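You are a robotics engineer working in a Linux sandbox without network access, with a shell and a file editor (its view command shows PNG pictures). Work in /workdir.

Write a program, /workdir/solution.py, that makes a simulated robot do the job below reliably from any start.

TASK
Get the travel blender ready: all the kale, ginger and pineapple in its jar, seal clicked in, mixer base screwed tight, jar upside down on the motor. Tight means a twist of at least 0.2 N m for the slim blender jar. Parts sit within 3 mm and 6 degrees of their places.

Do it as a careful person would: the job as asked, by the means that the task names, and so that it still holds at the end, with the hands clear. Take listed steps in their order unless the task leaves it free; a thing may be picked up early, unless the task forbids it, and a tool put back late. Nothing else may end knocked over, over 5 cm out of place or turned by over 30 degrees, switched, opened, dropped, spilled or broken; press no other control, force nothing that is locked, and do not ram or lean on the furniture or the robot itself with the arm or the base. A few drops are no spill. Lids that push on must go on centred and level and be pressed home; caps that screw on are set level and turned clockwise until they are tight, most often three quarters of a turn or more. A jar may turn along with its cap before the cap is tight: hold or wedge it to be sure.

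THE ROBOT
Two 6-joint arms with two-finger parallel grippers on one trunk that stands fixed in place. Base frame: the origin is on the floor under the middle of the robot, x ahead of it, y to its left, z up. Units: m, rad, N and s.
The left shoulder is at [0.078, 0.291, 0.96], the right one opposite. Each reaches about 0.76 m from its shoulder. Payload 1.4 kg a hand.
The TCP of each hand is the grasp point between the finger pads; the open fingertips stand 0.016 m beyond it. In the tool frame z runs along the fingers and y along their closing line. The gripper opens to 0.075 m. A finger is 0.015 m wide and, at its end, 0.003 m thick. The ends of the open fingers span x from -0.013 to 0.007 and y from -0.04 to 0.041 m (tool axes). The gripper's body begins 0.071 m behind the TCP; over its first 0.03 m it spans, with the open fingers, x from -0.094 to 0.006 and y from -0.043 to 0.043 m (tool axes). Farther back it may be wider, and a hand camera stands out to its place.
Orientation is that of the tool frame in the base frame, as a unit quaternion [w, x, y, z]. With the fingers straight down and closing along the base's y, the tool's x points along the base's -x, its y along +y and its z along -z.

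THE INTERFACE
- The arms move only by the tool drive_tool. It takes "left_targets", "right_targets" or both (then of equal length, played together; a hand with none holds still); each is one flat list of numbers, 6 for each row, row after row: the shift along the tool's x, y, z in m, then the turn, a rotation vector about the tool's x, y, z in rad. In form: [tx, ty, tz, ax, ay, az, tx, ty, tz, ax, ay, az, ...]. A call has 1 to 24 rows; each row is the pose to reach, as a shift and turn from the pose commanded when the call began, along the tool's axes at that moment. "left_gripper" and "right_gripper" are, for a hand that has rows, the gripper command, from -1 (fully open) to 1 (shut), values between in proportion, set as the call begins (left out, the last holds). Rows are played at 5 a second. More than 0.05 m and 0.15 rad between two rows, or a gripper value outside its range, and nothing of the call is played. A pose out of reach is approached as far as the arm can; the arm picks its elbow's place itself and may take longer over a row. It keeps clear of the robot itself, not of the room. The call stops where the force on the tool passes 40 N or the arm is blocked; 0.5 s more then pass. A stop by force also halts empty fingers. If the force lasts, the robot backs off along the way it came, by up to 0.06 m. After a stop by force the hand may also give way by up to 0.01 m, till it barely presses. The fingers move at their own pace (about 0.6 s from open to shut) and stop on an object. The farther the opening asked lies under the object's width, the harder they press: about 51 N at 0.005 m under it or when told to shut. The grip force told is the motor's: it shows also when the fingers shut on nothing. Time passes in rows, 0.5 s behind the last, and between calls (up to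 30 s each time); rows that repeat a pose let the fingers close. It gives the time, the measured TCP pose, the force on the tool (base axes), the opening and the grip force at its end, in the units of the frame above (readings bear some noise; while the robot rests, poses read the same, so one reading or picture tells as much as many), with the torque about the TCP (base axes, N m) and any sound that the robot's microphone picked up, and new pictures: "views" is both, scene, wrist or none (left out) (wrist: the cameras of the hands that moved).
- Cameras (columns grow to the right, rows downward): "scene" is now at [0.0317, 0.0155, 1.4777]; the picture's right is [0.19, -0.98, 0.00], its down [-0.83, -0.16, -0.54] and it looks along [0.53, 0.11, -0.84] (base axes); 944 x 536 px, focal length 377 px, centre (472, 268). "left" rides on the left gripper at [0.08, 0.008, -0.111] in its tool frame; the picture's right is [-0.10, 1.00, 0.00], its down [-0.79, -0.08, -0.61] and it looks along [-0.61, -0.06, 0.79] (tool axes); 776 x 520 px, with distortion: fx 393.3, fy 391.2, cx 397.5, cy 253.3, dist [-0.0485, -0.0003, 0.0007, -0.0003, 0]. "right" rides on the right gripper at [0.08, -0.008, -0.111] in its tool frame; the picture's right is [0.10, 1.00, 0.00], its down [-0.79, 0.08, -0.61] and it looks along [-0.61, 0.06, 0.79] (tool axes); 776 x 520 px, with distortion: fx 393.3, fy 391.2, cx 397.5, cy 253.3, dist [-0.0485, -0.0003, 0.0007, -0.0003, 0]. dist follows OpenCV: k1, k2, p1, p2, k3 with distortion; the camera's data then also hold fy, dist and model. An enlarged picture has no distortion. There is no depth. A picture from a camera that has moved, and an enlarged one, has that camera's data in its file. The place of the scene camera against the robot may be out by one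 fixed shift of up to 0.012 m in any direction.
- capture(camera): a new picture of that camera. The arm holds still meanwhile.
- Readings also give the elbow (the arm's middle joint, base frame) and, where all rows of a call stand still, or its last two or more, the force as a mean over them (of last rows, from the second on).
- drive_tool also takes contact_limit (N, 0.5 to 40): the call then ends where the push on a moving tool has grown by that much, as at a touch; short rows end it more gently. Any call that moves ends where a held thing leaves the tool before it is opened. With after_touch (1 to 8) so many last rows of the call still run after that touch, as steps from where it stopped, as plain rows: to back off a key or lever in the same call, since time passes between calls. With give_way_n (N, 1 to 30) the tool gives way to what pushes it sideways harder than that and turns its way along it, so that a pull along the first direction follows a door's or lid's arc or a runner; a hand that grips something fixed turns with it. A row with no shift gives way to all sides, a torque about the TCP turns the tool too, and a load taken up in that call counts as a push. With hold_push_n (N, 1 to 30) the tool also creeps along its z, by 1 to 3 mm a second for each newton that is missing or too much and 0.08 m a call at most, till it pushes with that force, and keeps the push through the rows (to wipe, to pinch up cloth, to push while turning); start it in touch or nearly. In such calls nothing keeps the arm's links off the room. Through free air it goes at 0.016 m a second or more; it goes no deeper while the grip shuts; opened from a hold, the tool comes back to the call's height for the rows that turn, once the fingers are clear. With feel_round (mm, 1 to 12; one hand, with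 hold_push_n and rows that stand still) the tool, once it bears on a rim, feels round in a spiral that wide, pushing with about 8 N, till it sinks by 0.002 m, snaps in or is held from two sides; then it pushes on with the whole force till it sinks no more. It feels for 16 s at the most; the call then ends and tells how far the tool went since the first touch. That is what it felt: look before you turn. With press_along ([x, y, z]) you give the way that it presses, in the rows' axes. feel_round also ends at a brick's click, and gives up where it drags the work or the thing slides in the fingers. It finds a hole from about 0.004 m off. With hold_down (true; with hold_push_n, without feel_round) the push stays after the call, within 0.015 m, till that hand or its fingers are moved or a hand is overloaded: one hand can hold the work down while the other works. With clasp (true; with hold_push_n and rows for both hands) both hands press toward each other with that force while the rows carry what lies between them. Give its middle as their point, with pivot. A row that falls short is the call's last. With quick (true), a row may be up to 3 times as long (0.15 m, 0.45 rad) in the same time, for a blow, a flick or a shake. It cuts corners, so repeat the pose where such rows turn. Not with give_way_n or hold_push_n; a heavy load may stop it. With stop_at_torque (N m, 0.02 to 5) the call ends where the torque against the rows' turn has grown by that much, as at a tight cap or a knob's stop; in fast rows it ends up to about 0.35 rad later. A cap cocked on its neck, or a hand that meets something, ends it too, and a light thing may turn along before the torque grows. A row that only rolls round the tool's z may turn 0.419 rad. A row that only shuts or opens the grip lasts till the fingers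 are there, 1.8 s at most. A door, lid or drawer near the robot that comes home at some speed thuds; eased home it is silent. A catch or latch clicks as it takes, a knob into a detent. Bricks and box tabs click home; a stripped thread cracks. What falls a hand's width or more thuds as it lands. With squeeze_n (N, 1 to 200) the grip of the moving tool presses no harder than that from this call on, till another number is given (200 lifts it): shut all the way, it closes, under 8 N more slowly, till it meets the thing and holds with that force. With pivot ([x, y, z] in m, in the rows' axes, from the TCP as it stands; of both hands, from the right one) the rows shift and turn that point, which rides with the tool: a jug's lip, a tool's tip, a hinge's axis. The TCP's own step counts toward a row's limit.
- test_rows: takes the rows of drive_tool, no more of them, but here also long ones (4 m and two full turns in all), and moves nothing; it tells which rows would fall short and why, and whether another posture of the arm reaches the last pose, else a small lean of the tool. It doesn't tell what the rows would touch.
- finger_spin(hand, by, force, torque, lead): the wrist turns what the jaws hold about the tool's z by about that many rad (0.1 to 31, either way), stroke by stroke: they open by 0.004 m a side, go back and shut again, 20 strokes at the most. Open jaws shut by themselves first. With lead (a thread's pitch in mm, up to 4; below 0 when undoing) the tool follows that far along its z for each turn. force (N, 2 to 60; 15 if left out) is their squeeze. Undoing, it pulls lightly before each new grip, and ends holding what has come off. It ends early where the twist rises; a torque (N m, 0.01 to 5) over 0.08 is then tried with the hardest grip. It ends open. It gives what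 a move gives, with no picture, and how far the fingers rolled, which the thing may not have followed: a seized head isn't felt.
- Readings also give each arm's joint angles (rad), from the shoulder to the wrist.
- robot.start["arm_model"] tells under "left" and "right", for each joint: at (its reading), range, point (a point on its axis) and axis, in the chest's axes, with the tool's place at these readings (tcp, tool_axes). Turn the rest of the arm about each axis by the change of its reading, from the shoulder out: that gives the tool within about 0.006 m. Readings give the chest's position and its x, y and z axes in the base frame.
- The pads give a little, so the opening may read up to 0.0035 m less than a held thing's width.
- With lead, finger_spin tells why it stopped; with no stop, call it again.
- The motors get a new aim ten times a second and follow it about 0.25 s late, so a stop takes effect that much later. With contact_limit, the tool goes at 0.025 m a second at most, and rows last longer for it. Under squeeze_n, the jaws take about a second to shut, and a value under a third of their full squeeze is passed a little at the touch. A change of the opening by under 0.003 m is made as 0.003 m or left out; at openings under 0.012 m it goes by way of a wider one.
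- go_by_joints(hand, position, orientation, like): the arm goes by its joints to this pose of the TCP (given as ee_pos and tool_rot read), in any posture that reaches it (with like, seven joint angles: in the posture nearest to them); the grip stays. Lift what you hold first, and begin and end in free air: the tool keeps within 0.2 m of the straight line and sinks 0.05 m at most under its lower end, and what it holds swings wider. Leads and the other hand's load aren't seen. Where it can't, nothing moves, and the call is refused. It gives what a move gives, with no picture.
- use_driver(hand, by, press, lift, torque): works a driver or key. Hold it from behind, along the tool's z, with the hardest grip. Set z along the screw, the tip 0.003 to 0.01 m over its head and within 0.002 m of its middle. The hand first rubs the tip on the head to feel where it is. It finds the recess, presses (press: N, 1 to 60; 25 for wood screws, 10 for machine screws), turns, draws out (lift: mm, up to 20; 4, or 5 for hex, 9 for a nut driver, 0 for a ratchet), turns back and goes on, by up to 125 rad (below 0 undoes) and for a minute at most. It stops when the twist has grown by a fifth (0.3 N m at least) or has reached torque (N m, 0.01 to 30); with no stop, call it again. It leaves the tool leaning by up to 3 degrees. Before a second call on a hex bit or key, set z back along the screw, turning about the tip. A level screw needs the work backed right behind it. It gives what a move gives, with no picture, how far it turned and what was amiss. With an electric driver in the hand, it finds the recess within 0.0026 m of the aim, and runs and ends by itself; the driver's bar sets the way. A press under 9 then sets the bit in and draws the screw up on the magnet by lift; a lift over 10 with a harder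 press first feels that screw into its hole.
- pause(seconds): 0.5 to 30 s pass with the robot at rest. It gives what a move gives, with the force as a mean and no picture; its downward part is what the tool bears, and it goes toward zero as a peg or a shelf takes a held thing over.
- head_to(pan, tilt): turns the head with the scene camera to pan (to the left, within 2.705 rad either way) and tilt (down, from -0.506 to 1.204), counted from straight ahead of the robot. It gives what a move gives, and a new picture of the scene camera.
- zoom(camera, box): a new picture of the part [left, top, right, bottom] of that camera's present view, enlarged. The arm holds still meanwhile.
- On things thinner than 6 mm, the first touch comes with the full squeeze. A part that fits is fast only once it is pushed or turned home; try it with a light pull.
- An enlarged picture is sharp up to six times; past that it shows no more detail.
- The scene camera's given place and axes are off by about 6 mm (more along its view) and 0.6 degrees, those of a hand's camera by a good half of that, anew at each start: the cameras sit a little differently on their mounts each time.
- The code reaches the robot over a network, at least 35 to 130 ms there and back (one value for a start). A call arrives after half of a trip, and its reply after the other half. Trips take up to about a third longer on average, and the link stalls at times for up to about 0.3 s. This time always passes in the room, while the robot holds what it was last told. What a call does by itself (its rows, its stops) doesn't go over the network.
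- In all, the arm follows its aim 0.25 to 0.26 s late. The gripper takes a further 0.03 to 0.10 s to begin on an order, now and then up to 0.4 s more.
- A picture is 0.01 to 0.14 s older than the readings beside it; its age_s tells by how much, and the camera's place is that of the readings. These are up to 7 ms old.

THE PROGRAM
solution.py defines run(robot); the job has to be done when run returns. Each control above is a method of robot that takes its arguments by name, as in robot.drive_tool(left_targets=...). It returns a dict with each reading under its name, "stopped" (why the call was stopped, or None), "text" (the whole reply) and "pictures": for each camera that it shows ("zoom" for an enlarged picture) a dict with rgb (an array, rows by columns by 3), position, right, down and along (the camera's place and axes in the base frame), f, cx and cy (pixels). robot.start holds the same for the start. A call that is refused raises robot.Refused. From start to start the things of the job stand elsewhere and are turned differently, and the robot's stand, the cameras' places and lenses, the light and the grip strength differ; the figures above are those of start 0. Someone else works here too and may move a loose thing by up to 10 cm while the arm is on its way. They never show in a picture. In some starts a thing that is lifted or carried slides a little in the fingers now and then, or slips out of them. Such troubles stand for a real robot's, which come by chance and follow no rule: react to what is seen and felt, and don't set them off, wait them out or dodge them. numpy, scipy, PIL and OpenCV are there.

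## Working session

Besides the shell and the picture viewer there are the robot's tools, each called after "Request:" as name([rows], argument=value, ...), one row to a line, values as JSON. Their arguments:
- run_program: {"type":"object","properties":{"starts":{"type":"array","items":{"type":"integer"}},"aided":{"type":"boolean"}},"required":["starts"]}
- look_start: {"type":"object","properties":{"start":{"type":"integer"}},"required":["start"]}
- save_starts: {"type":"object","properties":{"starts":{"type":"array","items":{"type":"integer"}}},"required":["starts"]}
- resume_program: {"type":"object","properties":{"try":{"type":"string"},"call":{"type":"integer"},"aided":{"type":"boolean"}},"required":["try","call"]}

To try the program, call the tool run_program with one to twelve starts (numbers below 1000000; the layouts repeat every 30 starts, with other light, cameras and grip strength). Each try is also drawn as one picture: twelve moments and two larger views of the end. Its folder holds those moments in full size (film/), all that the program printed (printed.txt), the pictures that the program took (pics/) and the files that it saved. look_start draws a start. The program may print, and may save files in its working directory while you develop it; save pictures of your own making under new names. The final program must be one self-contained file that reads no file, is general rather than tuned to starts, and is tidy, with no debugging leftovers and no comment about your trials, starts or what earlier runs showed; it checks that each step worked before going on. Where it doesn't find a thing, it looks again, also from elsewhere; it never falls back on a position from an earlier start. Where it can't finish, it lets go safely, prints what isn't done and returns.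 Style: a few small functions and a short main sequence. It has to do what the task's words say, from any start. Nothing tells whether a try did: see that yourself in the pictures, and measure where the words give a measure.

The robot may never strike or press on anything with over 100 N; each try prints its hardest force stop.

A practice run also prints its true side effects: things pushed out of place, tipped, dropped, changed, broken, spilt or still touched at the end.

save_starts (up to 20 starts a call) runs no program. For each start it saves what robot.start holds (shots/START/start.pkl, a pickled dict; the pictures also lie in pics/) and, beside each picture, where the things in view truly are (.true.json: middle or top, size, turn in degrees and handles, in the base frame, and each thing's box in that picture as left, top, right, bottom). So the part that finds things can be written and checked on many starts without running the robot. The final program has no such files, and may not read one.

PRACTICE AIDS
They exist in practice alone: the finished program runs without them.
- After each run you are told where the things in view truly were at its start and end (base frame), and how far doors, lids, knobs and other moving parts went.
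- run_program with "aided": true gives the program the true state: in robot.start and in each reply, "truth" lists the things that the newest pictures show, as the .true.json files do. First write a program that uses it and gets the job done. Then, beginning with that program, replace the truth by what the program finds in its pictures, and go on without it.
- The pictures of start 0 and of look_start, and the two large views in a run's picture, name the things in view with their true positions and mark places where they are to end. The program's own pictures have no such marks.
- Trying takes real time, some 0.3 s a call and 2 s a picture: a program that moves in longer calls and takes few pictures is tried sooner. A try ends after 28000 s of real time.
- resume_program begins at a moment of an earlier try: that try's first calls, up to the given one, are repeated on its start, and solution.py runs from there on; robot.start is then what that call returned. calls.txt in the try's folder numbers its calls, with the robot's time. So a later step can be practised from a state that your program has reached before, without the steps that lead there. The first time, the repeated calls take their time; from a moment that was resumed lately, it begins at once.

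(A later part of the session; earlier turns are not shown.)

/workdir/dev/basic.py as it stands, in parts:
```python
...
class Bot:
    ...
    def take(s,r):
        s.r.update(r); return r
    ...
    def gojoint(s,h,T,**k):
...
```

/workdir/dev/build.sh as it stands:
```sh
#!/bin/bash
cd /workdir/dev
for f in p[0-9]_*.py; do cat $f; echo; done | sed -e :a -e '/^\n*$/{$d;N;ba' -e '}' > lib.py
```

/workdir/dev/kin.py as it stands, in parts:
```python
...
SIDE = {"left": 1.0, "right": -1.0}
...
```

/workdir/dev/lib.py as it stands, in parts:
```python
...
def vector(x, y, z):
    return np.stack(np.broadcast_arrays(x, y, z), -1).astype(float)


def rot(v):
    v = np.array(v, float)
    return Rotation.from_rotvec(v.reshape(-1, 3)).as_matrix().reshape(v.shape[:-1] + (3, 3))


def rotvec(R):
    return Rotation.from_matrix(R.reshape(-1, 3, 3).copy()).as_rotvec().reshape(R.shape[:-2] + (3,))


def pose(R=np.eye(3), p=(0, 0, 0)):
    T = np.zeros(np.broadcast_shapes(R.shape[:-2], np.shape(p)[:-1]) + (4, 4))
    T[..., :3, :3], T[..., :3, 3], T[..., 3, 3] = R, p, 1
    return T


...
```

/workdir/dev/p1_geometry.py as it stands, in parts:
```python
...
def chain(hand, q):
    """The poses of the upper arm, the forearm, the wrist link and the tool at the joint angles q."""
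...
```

View /workdir/pics/a.png

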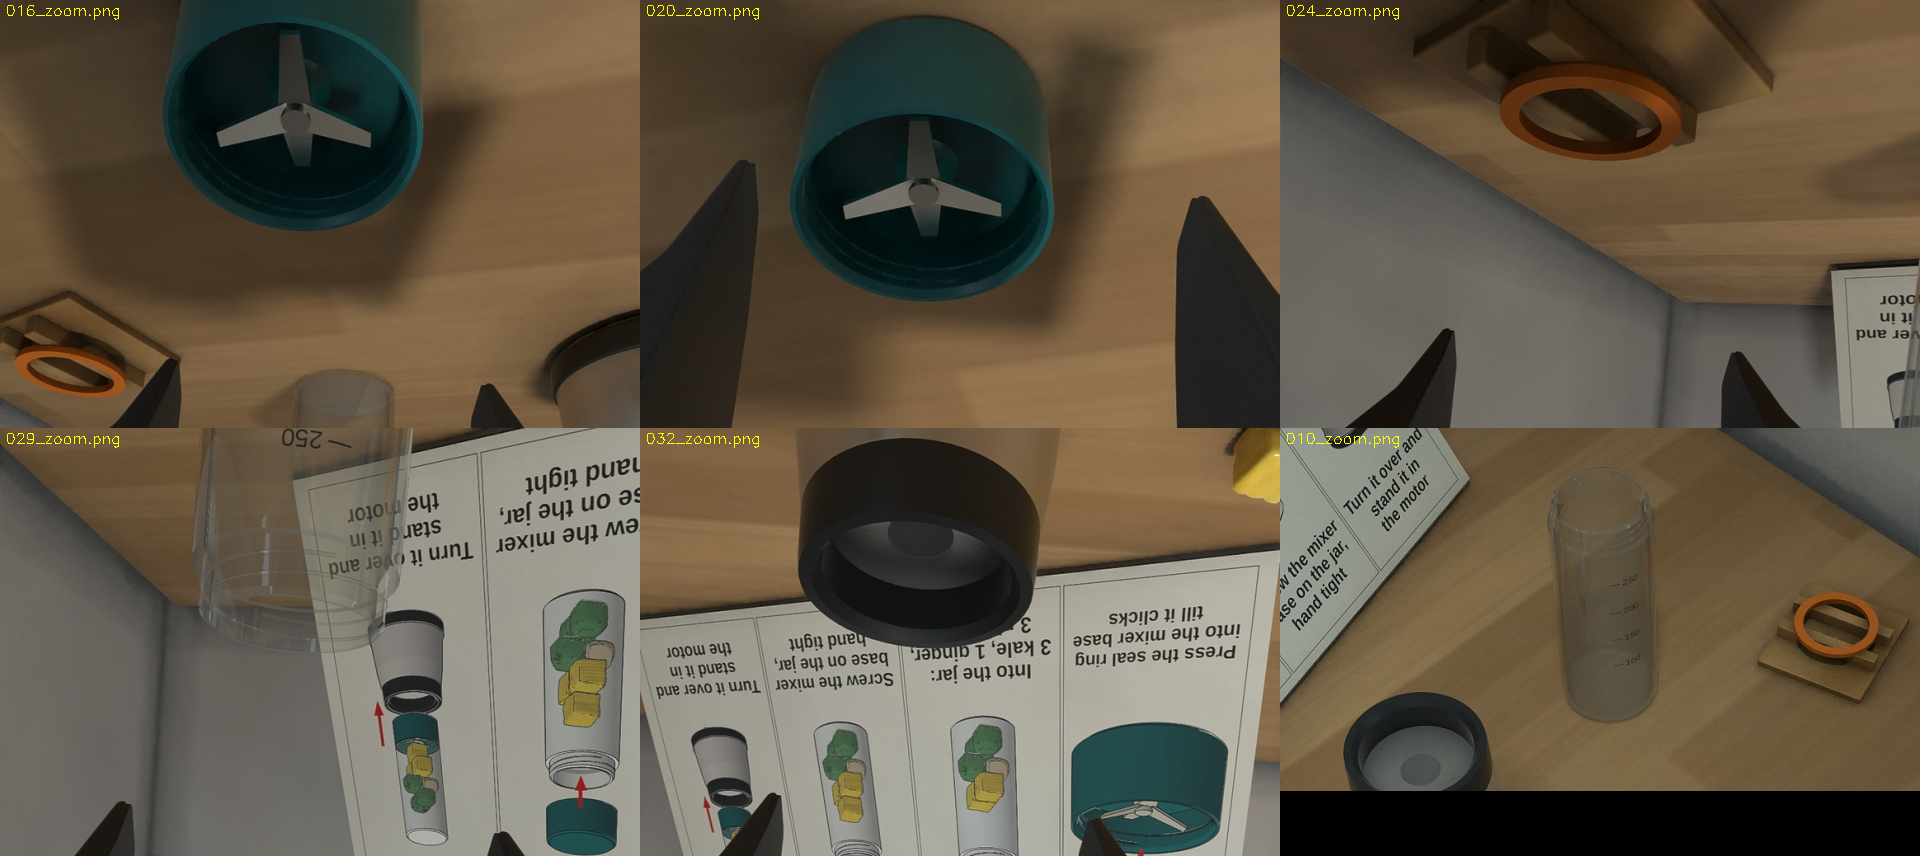

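View /workdir/pics/b.png

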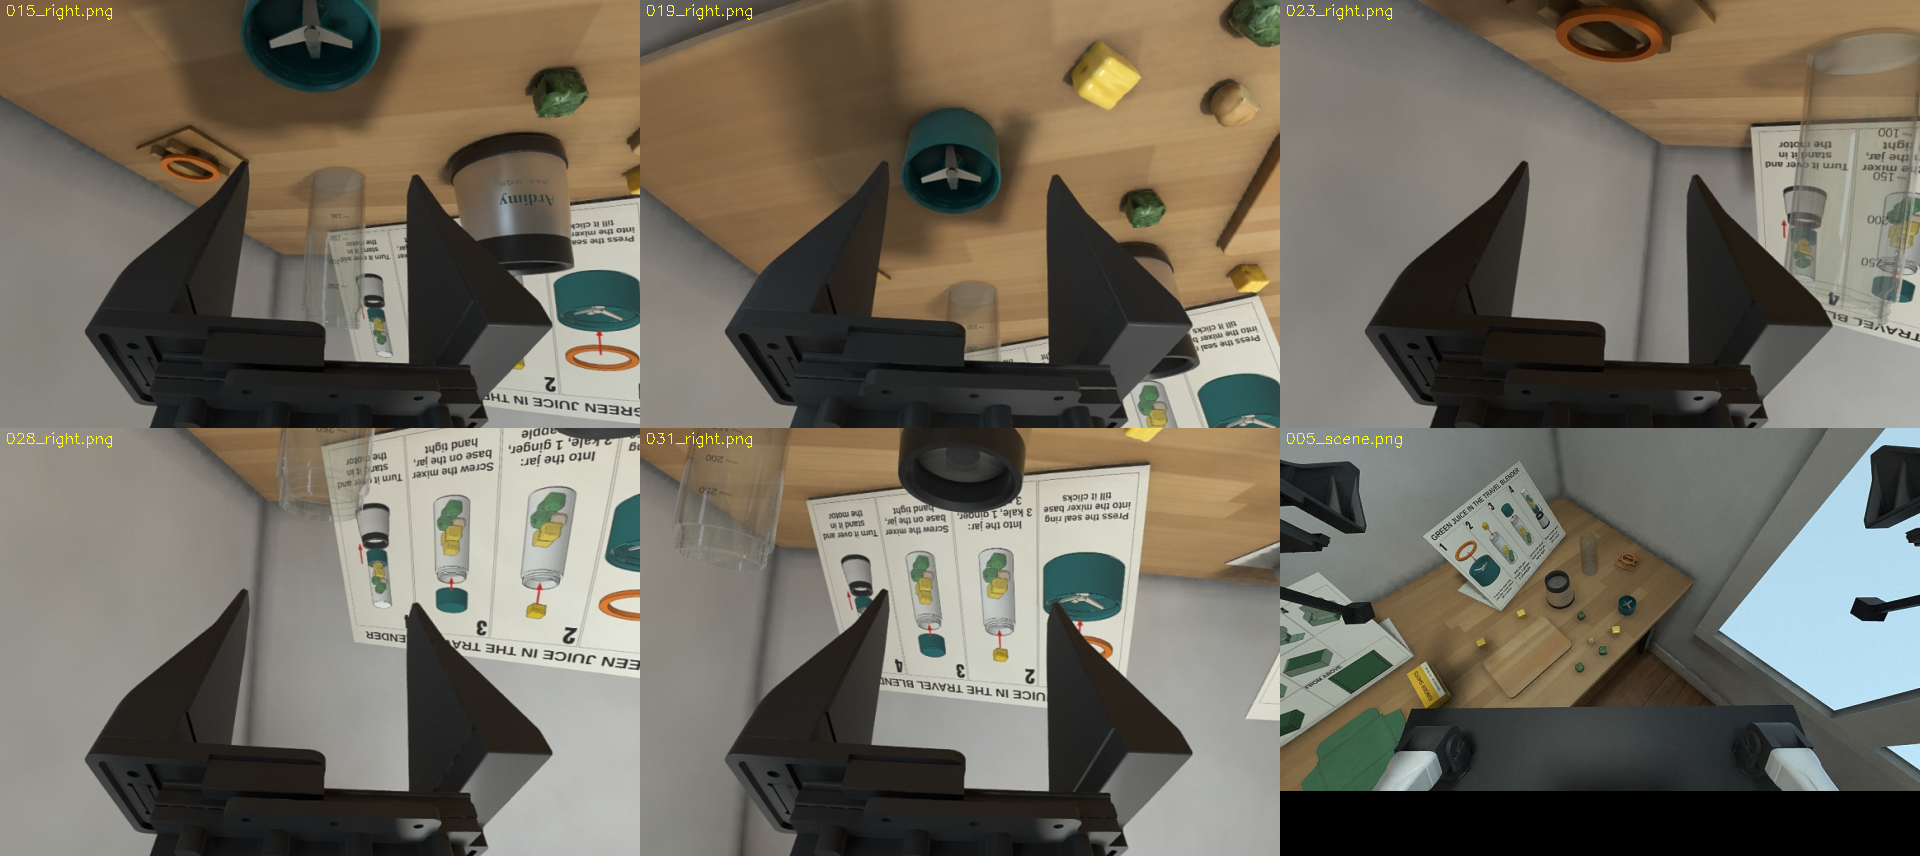

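```bash
cd /workdir; cat runs/008_start30/solution.py; head -c 1500 runs/010_start0/calls.txt; python3 - <<'E'
import pickle
d=pickle.load(open('runs/008_start30/survey.pkl','rb'))
print(type(d), d.keys() if hasattr(d,'keys') else len(d))
E
cat runs/010_start0/pics/006_zoom.json runs/010_start0/pics/005_scene.json
```

```text
import sys; sys.path.insert(0,'/workdir/dev')
from basic import *
PARK=np.array([0,-0.8,2.0,0.4,np.pi/2,0])
def run(robot):
    b=Bot(robot)
    for h in SIDE:
        r=b.gojoint(h,chain(h,PARK)[1])
    r=robot.head_to(pan=0,tilt=1.0); c=r['pictures']['scene']; out={'wide':c,'tiles':[],'truth':r['truth'],'start':robot.start}
    w,hh=0.8*c['f'],0.8*c['f']*536/944
    for x0 in (c['cx']-0.75*c['f'],c['cx']-0.75*c['f']+w-4):
        for y0 in (c['cy']-hh+2,c['cy']-2):
            r=robot.zoom(camera='scene',box=[int(x0),int(y0),int(x0+w),int(y0+hh)])
            out['tiles'].append(r['pictures']['zoom']); out['truth']=out['truth']+r['truth']
    pickle.dump(out,open('survey.pkl','wb'))
1 3.8 s drive_tool
2 7.6 s drive_tool
3 8.8 s head_to
4 8.9 s capture
5 9.0 s zoom
6 9.1 s capture
7 9.2 s zoom
8 9.3 s capture
9 9.3 s zoom
10 9.4 s capture
11 9.5 s zoom
12 12.8 s drive_tool
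13 14.2 s drive_tool
14 14.3 s capture
15 14.4 s zoom
16 15.9 s drive_tool
17 15.9 s capture
18 16.0 s zoom
19 18.0 s drive_tool
20 19.4 s drive_tool
21 19.4 s capture
22 19.5 s zoom
23 21.4 s drive_tool
24 22.9 s drive_tool
25 23.0 s capture
26 23.0 s zoom
27 24.4 s drive_tool
28 24.5 s capture
29 24.6 s zoom
30 27.2 s drive_tool
31 30.6 s drive_tool
32 31.9 s drive_tool
33 32.0 s capture
34 32.1 s zoom
35 34.7 s drive_tool
36 36.1 s drive_tool
37 36.1 s capture
38 36.2 s zoom
39 38.8 s drive_tool
40 40.2 s drive_tool
41 40.3 s capture
42 40.4 s zoom
<class 'dict'> dict_keys(['wide', 'tiles', 'truth', 'start'])
{"position": [0.0332, 0.0001, 1.4777], "right": [0.0009, -1.0, 0.0], "down": [-0.8418, -0.0008, -0.5398], "along": [0.5398, 0.0005, -0.8418], "f": 2557.8, "cx": 221.0, "cy": 298.5, "age_s": 0.038}{"position": [0.0332, 0.0001, 1.4777], "right": [0.0009, -1.0, 0.0], "down": [-0.8418, -0.0008, -0.5398], "along": [0.5398, 0.0005, -0.8418], "f": 377.0, "cx": 472.0, "cy": 268.0, "age_s": 0.025}
```

```bash
cd /workdir; cat > solution.py <<'E'
import sys; sys.path.insert(0,'/workdir/dev')
from basic import *
PARK=np.array([0,-0.9,2.0,0.2,np.pi/2,0])
Q=np.array([[0.04,0.1,1.72,1.32,0.96,0.04],[0.39,0.09,1.53,1.22,1.44,-0.93],[0.51,-0.42,2.21,0.79,1.71,-0.6],[0.83,-0.07,2.25,0.39,2.07,-1.36],[1.1,0.75,1.19,1.28,2.3,-1.55],[0.88,0.39,1.19,1.3,1.74,1.52],[0.27,0.44,1.49,1.06,1.15,1.03],[0.27,-0.24,2.38,0.39,0.98,1.68]])
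def run(robot):
    b=Bot(robot)
    for h in SIDE:
        r=b.gojoint(h,chain(h,PARK)[1])
    r=robot.head_to(pan=0,tilt=1.0); c=r['pictures']['scene']; out={'wide':c,'tiles':[],'truth':r['truth'],'start':robot.start,'views':[]}
    w,hh=0.9*c['f'],0.9*c['f']*536/944
    for x0 in (c['cx']-0.75*c['f'],c['cx']-0.75*c['f']+w-4):
        for y0 in (c['cy']-hh+2,c['cy']-2):
            r=robot.zoom(camera='scene',box=[int(x0),int(y0),int(x0+w),int(y0+hh)])
            out['tiles'].append(r['pictures']['zoom']); out['truth']=out['truth']+r['truth']
    for h in SIDE:
        for q in Q:
            b.gojoint(h,chain(h,q)[1])
            r=robot.capture(camera=h); b.take(r)
            if q is Q[0]: print(r.keys())
            out['views'].append((h,b.q(h),r['pictures'][h])); out['truth']=out['truth']+r['truth']
        b.gojoint(h,chain(h,PARK)[1])
    print(r.keys())
    pickle.dump(out,open('survey.pkl','wb'))
E
```

```text
(no output)
```

Request:
run_program(starts=[60,62,64,69,73,78,80,82,86,89], aided=true)

```text
start 60: the program ran to its end; ended at 66 s after 43 calls; force stops 0; side effects: none; picture: runs/011_start60/film.png
truly, at the start (base frame, m): small mixer base middle [0.503, -0.086, 0.758], turned 124.0 degrees; pineapple cube middle [0.374, 0.366, 0.752], turned 120.0 degrees; pineapple cube middle [0.477, 0.26, 0.752], turned 31.0 degrees; pineapple cube middle [0.412, -0.046, 0.752], turned 93.0 degrees; ginger nub middle [0.382, 0.032, 0.751], turned -90.0 degrees; kale wad middle [0.469, 0.066, 0.752], turned 38.0 degrees; kale wad middle [0.346, -0.004, 0.752], turned 98.0 degrees; kale wad middle [0.294, 0.064, 0.752], turned 127.0 degrees; seal ring middle [0.714, -0.105, 0.757], turned -28.0 degrees; slim blender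 jar middle [0.678, 0.04, 0.817], turned 115.0 degrees; small chopping board middle [0.339, 0.219, 0.746], turned -45.0 degrees; travel blender motor middle [0.548, 0.138, 0.791], turned -45.0 degrees; ginger shot pack middle [0.244, 0.477, 0.758], turned 43.0 degrees
truly, at the end (base frame, m): small mixer base middle [0.503, -0.086, 0.758], turned 124.0 degrees; pineapple cube middle [0.374, 0.366, 0.752], turned 120.0 degrees; pineapple cube middle [0.477, 0.26, 0.752], turned 31.0 degrees; pineapple cube middle [0.412, -0.046, 0.752], turned 93.0 degrees; ginger nub middle [0.382, 0.032, 0.751], turned -90.0 degrees; kale wad middle [0.469, 0.066, 0.752], turned 38.0 degrees; kale wad middle [0.346, -0.004, 0.752], turned 98.0 degrees; kale wad middle [0.294, 0.064, 0.752], turned 127.0 degrees; seal ring middle [0.714, -0.105, 0.757], turned -28.0 degrees; slim blender jar middle [0.678, 0.04, 0.817], turned 115.0 degrees
truly, parts that move: green mailer right lid wing turns from 90 (shut) to 0 (open) degrees: 0 at the start, 0 to 0 on the way, 0 at the end
dict_keys(['stopped', 'text', 'taken', 'truth', 'pictures'])

start 62: the program ran to its end; ended at 66 s after 43 calls; force stops 0; side effects: none; picture: runs/011_start62/film.png
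truly, at the start (base frame, m): small mixer base middle [0.399, 0.115, 0.758], turned 58.0 degrees; pineapple cube middle [0.462, 0.303, 0.752], turned -144.0 degrees; pineapple cube middle [0.395, -0.006, 0.752], turned 71.0 degrees; pineapple cube middle [0.634, 0.114, 0.752], turned 177.0 degrees; ginger nub middle [0.555, -0.002, 0.751], turned 91.0 degrees; kale wad middle [0.264, 0.431, 0.752], turned -174.0 degrees; kale wad middle [0.272, 0.086, 0.752], turned 51.0 degrees; kale wad middle [0.376, 0.338, 0.752], turned -30.0 degrees; seal ring middle [0.532, -0.086, 0.757], turned -38.0 degrees; slim blender jar middle [0.597, 0.055, 0.817], turned 122.0 degrees; small chopping board middle [0.304, 0.255, 0.746], turned -45.0 degrees; travel blender motor middle [0.513, 0.173, 0.791], turned -45.0 degrees; drying rest middle [0.532, -0.086, 0.747], turned -38.0 degrees
truly, at the end (base frame, m): small mixer base middle [0.399, 0.115, 0.758], turned 58.0 degrees; pineapple cube middle [0.462, 0.303, 0.752], turned -144.0 degrees; pineapple cube middle [0.395, -0.006, 0.752], turned 71.0 degrees; pineapple cube middle [0.634, 0.114, 0.752], turned 177.0 degrees; ginger nub middle [0.555, -0.002, 0.751], turned 91.0 degrees; kale wad middle [0.264, 0.431, 0.752], turned -174.0 degrees; kale wad middle [0.272, 0.086, 0.752], turned 51.0 degrees; kale wad middle [0.376, 0.338, 0.752], turned -30.0 degrees; seal ring middle [0.532, -0.086, 0.757], turned -38.0 degrees; slim blender jar middle [0.597, 0.055, 0.817], turned 122.0 degrees
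truly, parts that move: green mailer right back ear turns from 90 (shut) to 0 (open) degrees: 0 at the start, 0 to 0 on the way, 0 at the end
dict_keys(['stopped', 'text', 'taken', 'truth', 'pictures'])

start 64: the program ran to its end; ended at 66 s after 43 calls; force stops 0; side effects: none; picture: runs/011_start64/film.png
truly, at the start (base frame, m): small mixer base middle [0.538, -0.158, 0.758], turned 85.0 degrees; pineapple cube middle [0.364, -0.053, 0.752], turned -117.0 degrees; pineapple cube middle [0.327, 0.325, 0.752], turned -35.0 degrees; pineapple cube middle [0.453, 0.228, 0.752], turned 82.0 degrees; ginger nub middle [0.691, -0.066, 0.751], turned 128.0 degrees; kale wad middle [0.474, -0.011, 0.752], turned -35.0 degrees; kale wad middle [0.378, 0.266, 0.752], turned -25.0 degrees; kale wad middle [0.287, 0.036, 0.752], turned -34.0 degrees; seal ring middle [0.728, -0.184, 0.757], turned -44.0 degrees; slim blender jar middle [0.637, -0.017, 0.817], turned 163.0 degrees; small chopping board middle [0.339, 0.148, 0.746], turned -45.0 degrees; travel blender motor middle [0.548, 0.067, 0.791], turned -45.0 degrees; ginger shot pack middle [0.244, 0.407, 0.758], turned 43.0 degrees
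truly, at the end (base frame, m): small mixer base middle [0.538, -0.158, 0.758], turned 85.0 degrees; pineapple cube middle [0.364, -0.053, 0.752], turned -117.0 degrees; pineapple cube middle [0.327, 0.325, 0.752], turned -35.0 degrees; pineapple cube middle [0.453, 0.228, 0.752], turned 82.0 degrees; ginger nub middle [0.691, -0.066, 0.751], turned 128.0 degrees; kale wad middle [0.474, -0.011, 0.752], turned -35.0 degrees; kale wad middle [0.378, 0.266, 0.752], turned -25.0 degrees; kale wad middle [0.287, 0.036, 0.752], turned -34.0 degrees; seal ring middle [0.728, -0.184, 0.757], turned -44.0 degrees; slim blender jar middle [0.637, -0.017, 0.817], turned 163.0 degrees
dict_keys(['stopped', 'text', 'taken', 'truth', 'pictures'])

start 69: the program ran to its end; ended at 66 s after 43 calls; force stops 0; side effects: none; picture: runs/011_start69/film.png
truly, at the start (base frame, m): small mixer base middle [0.513, 0.042, 0.758], turned -9.0 degrees; pineapple cube middle [0.268, 0.317, 0.764], turned -72.0 degrees; pineapple cube middle [0.448, 0.344, 0.752], turned -77.0 degrees; pineapple cube middle [0.424, 0.414, 0.752], turned -69.0 degrees; ginger nub middle [0.293, 0.152, 0.751], turned -91.0 degrees; kale wad middle [0.306, 0.382, 0.764], turned -45.0 degrees; kale wad middle [0.489, 0.316, 0.752], turned 174.0 degrees; kale wad middle [0.389, 0.091, 0.752], turned -107.0 degrees; seal ring middle [0.649, -0.08, 0.757], turned -76.0 degrees; slim blender jar middle [0.649, 0.138, 0.817], turned 153.0 degrees; small chopping board middle [0.333, 0.293, 0.746], turned -50.0 degrees; ginger shot pack middle [0.244, 0.548, 0.758], turned 43.0 degrees; travel blender motor middle [0.548, 0.209, 0.791], turned -45.0 degrees; green mailer right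 back ear middle [0.105, 0.547, 0.741], turned to 0.0 degrees (shut 90.0, open 0.0); leaflet middle [0.692, 0.335, 0.873], turned -43.0 degrees; green mailer right outer wall middle [0.056, 0.49, 0.741], turned to 0.0 degrees (shut 90.0, open 0.0)
truly, at the end (base frame, m): small mixer base middle [0.513, 0.042, 0.758], turned -9.0 degrees; pineapple cube middle [0.268, 0.317, 0.764], turned -72.0 degrees; pineapple cube middle [0.448, 0.344, 0.752], turned -77.0 degrees; pineapple cube middle [0.424, 0.414, 0.752], turned -69.0 degrees; ginger nub middle [0.293, 0.152, 0.751], turned -91.0 degrees; kale wad middle [0.306, 0.382, 0.764], turned -45.0 degrees; kale wad middle [0.489, 0.316, 0.752], turned 174.0 degrees; kale wad middle [0.389, 0.091, 0.752], turned -107.0 degrees; seal ring middle [0.649, -0.08, 0.757], turned -76.0 degrees; slim blender jar middle [0.649, 0.138, 0.817], turned 153.0 degrees
truly, parts that move: green mailer right back ear turns from 90 (shut) to 0 (open) degrees: 0 at the start, 0 to 0 on the way, 0 at the end; green mailer right outer wall turns from 90 (shut) to 0 (open) degrees: 0 at the start, 0 to 0 on the way, 0 at the end
dict_keys(['stopped', 'text', 'taken', 'truth', 'pictures'])

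start 73: the program ran to its end; ended at 66 s after 43 calls; force stops 0; side effects: none; picture: runs/011_start73/film.png
truly, at the start (base frame, m): small mixer base middle [0.336, -0.385, 0.758], turned -93.0 degrees; pineapple cube middle [0.305, -0.195, 0.752], turned -109.0 degrees; pineapple cube middle [0.399, -0.19, 0.752], turned -77.0 degrees; pineapple cube middle [0.324, -0.099, 0.752], turned 47.0 degrees; ginger nub middle [0.57, -0.144, 0.751], turned -145.0 degrees; kale wad middle [0.582, -0.019, 0.752], turned -126.0 degrees; kale wad middle [0.522, 0.115, 0.752], turned -136.0 degrees; kale wad middle [0.389, -0.308, 0.752], turned 116.0 degrees; seal ring middle [0.504, -0.539, 0.757], turned -65.0 degrees; slim blender jar middle [0.569, -0.406, 0.817], turned 104.0 degrees; small chopping board middle [0.445, -0.035, 0.746], turned -90.0 degrees; travel blender motor middle [0.535, -0.24, 0.791], turned -90.0 degrees; green mailer right inner wall middle [0.386, 0.253, 0.741], turned to 0.0 degrees (shut 90.0, open 0.0); green mailer right wall top middle [0.386, 0.28, 0.741], turned to 0.0 degrees (shut 90.0, open 0.0); green mailer right front ear middle [0.311, 0.313, 0.741], turned to -0.0 degrees (shut 90.0, open 0.0); green mailer right outer wall middle [0.386, 0.308, 0.741], turned to 0.0 degrees (shut 90.0, open 0.0)
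truly, at the end (base frame, m): small mixer base middle [0.336, -0.385, 0.758], turned -93.0 degrees; pineapple cube middle [0.305, -0.195, 0.752], turned -109.0 degrees; pineapple cube middle [0.399, -0.19, 0.752], turned -77.0 degrees; pineapple cube middle [0.324, -0.099, 0.752], turned 47.0 degrees; ginger nub middle [0.57, -0.144, 0.751], turned -145.0 degrees; kale wad middle [0.582, -0.019, 0.752], turned -126.0 degrees; kale wad middle [0.522, 0.115, 0.752], turned -136.0 degrees; kale wad middle [0.389, -0.308, 0.752], turned 116.0 degrees; seal ring middle [0.504, -0.539, 0.757], turned -65.0 degrees; slim blender jar middle [0.569, -0.406, 0.817], turned 104.0 degrees
truly, parts that move: green mailer right inner wall turns from 90 (shut) to 0 (open) degrees: 0 at the start, 0 to 0 on the way, 0 at the end; green mailer right wall top turns from 90 (shut) to 0 (open) degrees: 0 at the start, 0 to 0 on the way, 0 at the end; green mailer right front ear turns from 90 (shut) to 0 (open) degrees: -0 at the start, -0 to -0 on the way, -0 at the end; green mailer right outer wall turns from 90 (shut) to 0 (open) degrees: 0 at the start, 0 to 0 on the way, 0 at the end; green mailer right back ear turns from 90 (shut) to 0 (open) degrees: 0 at the start, 0 to 0 on the way, 0 at the end; green mailer front wall turns from 90 (shut) to 0 (open) degrees: 0 at the start, 0 to 0 on the way, 0 at the end
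dict_keys(['stopped', 'text', 'taken', 'truth', 'pictures'])

start 78: the program ran to its end; ended at 66 s after 43 calls; force stops 0; side effects: none; picture: runs/011_start78/film.png
truly, at the start (base frame, m): small mixer base middle [0.553, -0.58, 0.758], turned -56.0 degrees; pineapple cube middle [0.292, -0.087, 0.764], turned -106.0 degrees; pineapple cube middle [0.238, -0.443, 0.752], turned 146.0 degrees; pineapple cube middle [0.199, -0.533, 0.752], turned 135.0 degrees; ginger nub middle [0.455, -0.059, 0.751], turned -73.0 degrees; kale wad middle [0.361, -0.056, 0.764], turned -80.0 degrees; kale wad middle [0.473, -0.132, 0.752], turned -93.0 degrees; kale wad middle [0.303, -0.351, 0.752], turned -116.0 degrees; seal ring middle [0.252, -0.634, 0.757], turned -93.0 degrees; slim blender jar middle [0.371, -0.532, 0.817], turned 82.0 degrees; green mailer right inner wall middle [0.286, 0.103, 0.741], turned to 0.0 degrees (shut 90.0, open 0.0); small chopping board middle [0.333, -0.143, 0.746], turned -85.0 degrees; green mailer right wall top middle [0.286, 0.13, 0.741], turned to 0.0 degrees (shut 90.0, open 0.0); green mailer right outer wall middle [0.286, 0.158, 0.741], turned to 0.0 degrees (shut 90.0, open 0.0); drying rest middle [0.252, -0.634, 0.747], turned -93.0 degrees; ginger shot pack middle [0.46, 0.065, 0.758], turned -2.0 degrees
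truly, at the end (base frame, m): small mixer base middle [0.553, -0.58, 0.758], turned -56.0 degrees; pineapple cube middle [0.292, -0.087, 0.764], turned -106.0 degrees; pineapple cube middle [0.238, -0.443, 0.752], turned 146.0 degrees; pineapple cube middle [0.199, -0.533, 0.752], turned 135.0 degrees; ginger nub middle [0.455, -0.059, 0.751], turned -73.0 degrees; kale wad middle [0.361, -0.056, 0.764], turned -80.0 degrees; kale wad middle [0.473, -0.132, 0.752], turned -93.0 degrees; kale wad middle [0.303, -0.351, 0.752], turned -116.0 degrees; seal ring middle [0.252, -0.634, 0.757], turned -93.0 degrees; slim blender jar middle [0.371, -0.532, 0.817], turned 82.0 degrees
truly, parts that move: green mailer right inner wall turns from 90 (shut) to 0 (open) degrees: 0 at the start, 0 to 0 on the way, 0 at the end; green mailer right wall top turns from 90 (shut) to 0 (open) degrees: 0 at the start, 0 to 0 on the way, 0 at the end; green mailer right outer wall turns from 90 (shut) to 0 (open) degrees: 0 at the start, 0 to 0 on the way, 0 at the end; green mailer right back ear turns from 90 (shut) to 0 (open) degrees: 0 at the start, 0 to 0 on the way, 0 at the end; green mailer back wall turns from 90 (shut) to 0 (open) degrees: -0 at the start, -0 to -0 on the way, -0 at the end; green mailer right lid wing turns from 90 (shut) to 0 (open) degrees: 0 at the start, 0 to 0 on the way, 0 at the end; green mailer lid turns from 90 (shut) to 0 (open) degrees: -0 at the start, -0 to -0 on the way, -0 at the end; green mailer right front ear turns from 90 (shut) to 0 (open) degrees: -0 at the start, -0 to -0 on the way, -0 at the end
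dict_keys(['stopped', 'text', 'taken', 'truth', 'pictures'])

start 80: the program ran to its end; ended at 66 s after 43 calls; force stops 0; side effects: none; picture: runs/011_start80/film.png
truly, at the start (base frame, m): small mixer base middle [0.703, -0.267, 0.758], turned 24.0 degrees; pineapple cube middle [0.323, -0.047, 0.752], turned 144.0 degrees; pineapple cube middle [0.44, -0.041, 0.752], turned 160.0 degrees; pineapple cube middle [0.45, 0.034, 0.752], turned 27.0 degrees; ginger nub middle [0.502, -0.113, 0.751], turned -52.0 degrees; kale wad middle [0.455, 0.25, 0.752], turned -110.0 degrees; kale wad middle [0.313, 0.221, 0.764], turned -52.0 degrees; kale wad middle [0.501, 0.193, 0.752], turned 109.0 degrees; seal ring middle [0.581, -0.222, 0.757], turned -54.0 degrees; slim blender jar middle [0.663, -0.048, 0.817], turned 157.0 degrees; small chopping board middle [0.311, 0.179, 0.746], turned -44.0 degrees; travel blender motor middle [0.548, 0.067, 0.791], turned -45.0 degrees; ginger shot pack middle [0.244, 0.407, 0.758], turned 43.0 degrees; drying rest middle [0.581, -0.222, 0.747], turned -54.0 degrees
truly, at the end (base frame, m): small mixer base middle [0.703, -0.267, 0.758], turned 24.0 degrees; pineapple cube middle [0.323, -0.047, 0.752], turned 144.0 degrees; pineapple cube middle [0.44, -0.041, 0.752], turned 160.0 degrees; pineapple cube middle [0.45, 0.034, 0.752], turned 27.0 degrees; ginger nub middle [0.502, -0.113, 0.751], turned -52.0 degrees; kale wad middle [0.455, 0.25, 0.752], turned -110.0 degrees; kale wad middle [0.313, 0.221, 0.764], turned -52.0 degrees; kale wad middle [0.501, 0.193, 0.752], turned 109.0 degrees; seal ring middle [0.581, -0.222, 0.757], turned -54.0 degrees; slim blender jar middle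 [0.663, -0.048, 0.817], turned 157.0 degrees
dict_keys(['stopped', 'text', 'taken', 'truth', 'pictures'])

start 82: the program ran to its end; ended at 66 s after 43 calls; force stops 0; side effects: none; picture: runs/011_start82/film.png
truly, at the start (base frame, m): small mixer base middle [0.371, -0.23, 0.758], turned 64.0 degrees; pineapple cube middle [0.279, 0.018, 0.752], turned -50.0 degrees; pineapple cube middle [0.519, 0.093, 0.752], turned 91.0 degrees; pineapple cube middle [0.497, 0.008, 0.752], turned -43.0 degrees; ginger nub middle [0.329, -0.045, 0.751], turned -70.0 degrees; kale wad middle [0.536, 0.172, 0.752], turned 56.0 degrees; kale wad middle [0.482, 0.269, 0.752], turned -11.0 degrees; kale wad middle [0.354, -0.147, 0.752], turned -8.0 degrees; seal ring middle [0.441, -0.398, 0.757], turned -56.0 degrees; slim blender jar middle [0.52, -0.229, 0.817], turned 65.0 degrees; green mailer right front ear middle [0.261, 0.463, 0.741], turned to -0.0 degrees (shut 90.0, open 0.0); green mailer right wall top middle [0.336, 0.43, 0.741], turned to 0.0 degrees (shut 90.0, open 0.0); green mailer right outer wall middle [0.336, 0.457, 0.741], turned to 0.0 degrees (shut 90.0, open 0.0); green mailer right inner wall middle [0.336, 0.403, 0.741], turned to 0.0 degrees (shut 90.0, open 0.0); travel blender motor middle [0.485, -0.09, 0.791], turned -90.0 degrees; green mailer right back ear middle [0.411, 0.463, 0.741], turned to 0.0 degrees (shut 90.0, open 0.0)
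truly, at the end (base frame, m): small mixer base middle [0.371, -0.23, 0.758], turned 64.0 degrees; pineapple cube middle [0.279, 0.018, 0.752], turned -50.0 degrees; pineapple cube middle [0.519, 0.093, 0.752], turned 91.0 degrees; pineapple cube middle [0.497, 0.008, 0.752], turned -43.0 degrees; ginger nub middle [0.329, -0.045, 0.751], turned -70.0 degrees; kale wad middle [0.536, 0.172, 0.752], turned 56.0 degrees; kale wad middle [0.482, 0.269, 0.752], turned -11.0 degrees; kale wad middle [0.354, -0.147, 0.752], turned -8.0 degrees; seal ring middle [0.441, -0.398, 0.757], turned -56.0 degrees; slim blender jar middle [0.52, -0.229, 0.817], turned 65.0 degrees
truly, parts that move: green mailer right front ear turns from 90 (shut) to 0 (open) degrees: -0 at the start, -0 to -0 on the way, -0 at the end; green mailer right wall top turns from 90 (shut) to 0 (open) degrees: 0 at the start, 0 to 0 on the way, 0 at the end; green mailer right outer wall turns from 90 (shut) to 0 (open) degrees: 0 at the start, 0 to 0 on the way, 0 at the end; green mailer right inner wall turns from 90 (shut) to 0 (open) degrees: 0 at the start, 0 to 0 on the way, 0 at the end; green mailer right back ear turns from 90 (shut) to 0 (open) degrees: 0 at the start, 0 to 0 on the way, 0 at the end
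dict_keys(['stopped', 'text', 'taken', 'truth', 'pictures'])

start 86: the program ran to its end; ended at 65 s after 43 calls; force stops 0; side effects: none; picture: runs/011_start86/film.png
truly, at the start (base frame, m): small mixer base middle [0.692, 0.146, 0.758], turned 64.0 degrees; pineapple cube middle [0.305, 0.065, 0.752], turned 24.0 degrees; pineapple cube middle [0.35, -0.023, 0.752], turned 44.0 degrees; pineapple cube middle [0.4, -0.072, 0.752], turned 151.0 degrees; ginger nub middle [0.22, 0.175, 0.751], turned -63.0 degrees; kale wad middle [0.419, 0.086, 0.752], turned -33.0 degrees; kale wad middle [0.424, 0.304, 0.752], turned -117.0 degrees; kale wad middle [0.223, 0.394, 0.752], turned -126.0 degrees; seal ring middle [0.64, -0.069, 0.757], turned -46.0 degrees; slim blender jar middle [0.575, 0.047, 0.817], turned 114.0 degrees; small chopping board middle [0.304, 0.255, 0.746], turned -45.0 degrees; travel blender motor middle [0.513, 0.173, 0.791], turned -45.0 degrees; ginger shot pack middle [0.209, 0.513, 0.758], turned 43.0 degrees; leaflet middle [0.712, 0.369, 0.873], turned -47.0 degrees
truly, at the end (base frame, m): small mixer base middle [0.692, 0.146, 0.758], turned 64.0 degrees; pineapple cube middle [0.305, 0.065, 0.752], turned 24.0 degrees; pineapple cube middle [0.35, -0.023, 0.752], turned 44.0 degrees; pineapple cube middle [0.4, -0.072, 0.752], turned 151.0 degrees; ginger nub middle [0.22, 0.175, 0.751], turned -63.0 degrees; kale wad middle [0.419, 0.086, 0.752], turned -33.0 degrees; kale wad middle [0.424, 0.304, 0.752], turned -117.0 degrees; kale wad middle [0.223, 0.394, 0.752], turned -126.0 degrees; seal ring middle [0.64, -0.069, 0.757], turned -46.0 degrees; slim blender jar middle [0.575, 0.047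, 0.817], turned 114.0 degrees
dict_keys(['stopped', 'text', 'taken', 'truth', 'pictures'])

start 89: the program ran to its end; ended at 66 s after 43 calls; force stops 0; side effects: none; picture: runs/011_start89/film.png
truly, at the start (base frame, m): small mixer base middle [0.206, 0.079, 0.758], turned -164.0 degrees; pineapple cube middle [0.381, 0.308, 0.752], turned 75.0 degrees; pineapple cube middle [0.38, -0.064, 0.752], turned 9.0 degrees; pineapple cube middle [0.304, -0.041, 0.752], turned 110.0 degrees; ginger nub middle [0.421, -0.13, 0.751], turned -24.0 degrees; kale wad middle [0.244, 0.339, 0.752], turned 142.0 degrees; kale wad middle [0.441, 0.244, 0.752], turned 124.0 degrees; kale wad middle [0.408, 0.016, 0.752], turned -155.0 degrees; seal ring middle [0.622, -0.186, 0.757], turned -49.0 degrees; slim blender jar middle [0.646, -0.024, 0.817], turned 102.0 degrees; small chopping board middle [0.304, 0.184, 0.746], turned -45.0 degrees; travel blender motor middle [0.513, 0.103, 0.791], turned -45.0 degrees; ginger shot pack middle [0.209, 0.442, 0.758], turned 43.0 degrees; leaflet middle [0.595, 0.4, 0.873], turned -57.0 degrees
truly, at the end (base frame, m): small mixer base middle [0.206, 0.079, 0.758], turned -164.0 degrees; pineapple cube middle [0.381, 0.308, 0.752], turned 75.0 degrees; pineapple cube middle [0.38, -0.064, 0.752], turned 9.0 degrees; pineapple cube middle [0.304, -0.041, 0.752], turned 110.0 degrees; ginger nub middle [0.421, -0.13, 0.751], turned -24.0 degrees; kale wad middle [0.244, 0.339, 0.752], turned 142.0 degrees; kale wad middle [0.441, 0.244, 0.752], turned 124.0 degrees; kale wad middle [0.408, 0.016, 0.752], turned -155.0 degrees; seal ring middle [0.622, -0.186, 0.757], turned -49.0 degrees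; slim blender jar middle [0.646, -0.024, 0.817], turned 102.0 degrees
truly, parts that move: green mailer right lid wing turns from 90 (shut) to 0 (open) degrees: 0 at the start, 0 to 0 on the way, 0 at the end
dict_keys(['stopped', 'text', 'taken', 'truth', 'pictures'])
```

```bash
cd /workdir; ls runs; df -h . | tail -1
```

```text
002_start1
004_start22
005_start22
006_start0
007_start0
008_start30
008_start41
008_start43
008_start48
008_start52
008_start59
009_start0
010_start0
011_start60
011_start62
011_start64
011_start69
011_start73
011_start78
011_start80
011_start82
011_start86
011_start89
/dev/vda        252G  2.3G   79G   3% /
```

```bash
cd /workdir/dev; cat > p2_views.py <<'E'
# ---------------------------------------------------------------- pictures

TABLE, CELL = 0.74, 0.001


def blur(image, sigma):
    return cv2.GaussianBlur(image.astype(np.float32), (0, 0), sigma)


def grow(mask, radius):
    """The mask widened by so many pixels, or narrowed if the radius is below 0."""
    disc = cv2.getStructuringElement(cv2.MORPH_ELLIPSE, (2 * abs(radius) + 1,) * 2)
    return (cv2.dilate if radius > 0 else cv2.erode)(mask.astype(np.uint8), disc) > 0


def grid(low, high, step, z=TABLE):
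    """Points that fill a level rectangle; rows run along x and columns along y."""
    return vector(np.arange(low[0], high[0], step)[:, None], np.arange(low[1], high[1], step), z)


def camera_pose(picture):
    return pose(rot(rotvec(np.transpose([picture[axis] for axis in ("right", "down", "along")]))), picture["position"])


def stitch(tiles):
    """One picture from enlarged parts of the same view."""
    f = tiles[0]["f"]
    spans = [(np.array([[0, 0], t["rgb"].shape[1::-1]]) - [t["cx"], t["cy"]]) * f / t["f"] for t in tiles]
    low, high = np.min(spans, (0, 1)), np.max(spans, (0, 1))
    rgb = np.zeros((*np.int32(high - low)[::-1], 3), np.uint8)
    for tile, span in zip(tiles, spans):
        k = f / tile["f"]
        cv2.warpAffine(tile["rgb"], np.c_[k * np.eye(2), span[0] - low + (k - 1) / 2], rgb.shape[1::-1], rgb, borderMode=cv2.BORDER_TRANSPARENT)
    return dict(tiles[0], rgb=rgb, cx=-low[0], cy=-low[1])


class View:
    """A picture as log brightness, yellowness and redness, with its lens and the camera's pose."""

    def __init__(self, picture, T):
        self.T, self.rgb = T, picture["rgb"]
        self.f = np.array([picture["f"], picture.get("fy", picture["f"])])
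        self.centre = np.array([picture["cx"], picture["cy"]]) - 0.5
        self.dist = picture.get("dist", np.zeros(5))
        r, g, b = np.log(np.moveaxis(self.rgb, -1, 0) + np.float32(6))
        self.image = np.dstack([np.log(self.rgb.mean(-1, dtype=np.float32) + 6), (r + g) / 2 - b, r - g])

    def project(self, points):
        p = (points - self.T[:3, 3]) @ self.T[:3, :3]
        x, y = np.moveaxis(p[..., :2] / np.maximum(p[..., 2:], 1e-4), -1, 0)
        k1, k2, p1, p2, _ = self.dist
        r2 = np.minimum(x * x + y * y, 3)
        k = 1 + k1 * r2 + k2 * r2 * r2 + 2 * p1 * y + 2 * p2 * x
        return np.stack([k * x + p2 * r2, k * y + p1 * r2], -1) * self.f + self.centre

    def sample(self, points, image=None, outside=0.0):
        """The picture's values where a two-dimensional array of points shows."""
        pixels = np.clip(self.project(points), -9, 9999).astype(np.float32)
        return cv2.remap(self.image if image is None else image, pixels, None, cv2.INTER_LINEAR, borderValue=(outside,) * 4)
E
./build.sh
cat > data.py <<'E'
import pickle,glob,sys,time
from lib import *
np.set_printoptions(precision=3,suppress=True,linewidth=200)
RUNS=sorted(glob.glob('/workdir/runs/011_start*'))
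def load(run):
    d=pickle.load(open(run+'/survey.pkl','rb'))
    d['things']=list({(t['name'],tuple(t['centre'])):t for t in d['truth'] if 'mailer' not in t['name']}.values())
    return d
def save(name,ims,cols=None,labels=None):
    ims=[np.clip(i,0,255).astype(np.uint8) for i in ims]; ims=[np.dstack([i]*3) if i.ndim==2 else i for i in ims]
    H=max(i.shape[0] for i in ims); W=max(i.shape[1] for i in ims); cols=cols or len(ims)
    out=np.zeros((H*-(-len(ims)//cols),W*cols,3),np.uint8)
    for k,i in enumerate(ims):
        i=np.ascontiguousarray(i)
        if labels: cv2.putText(i,str(labels[k]),(3,14),0,0.5,(255,0,255),1)
        out[k//cols*H:k//cols*H+i.shape[0],k%cols*W:k%cols*W+i.shape[1]]=i
    cv2.imwrite('/workdir/pics/%s.png'%name,out[...,::-1])
E
python3 - <<'E'
from data import *
ims=[]
for run in RUNS:
    d=load(run); p=stitch(d['tiles']); v=View(p,camera_pose(p))
    G=grid((0.1,-0.8),(1.0,0.65),0.0024)
    ims.append(v.sample(G,v.rgb)[::-1,::-1])
print(p['rgb'].shape,p['f'])
save('a',ims,3,[r[-2:] for r in RUNS])
E
```

```text
(1057, 1872, 3) 1046.7
```

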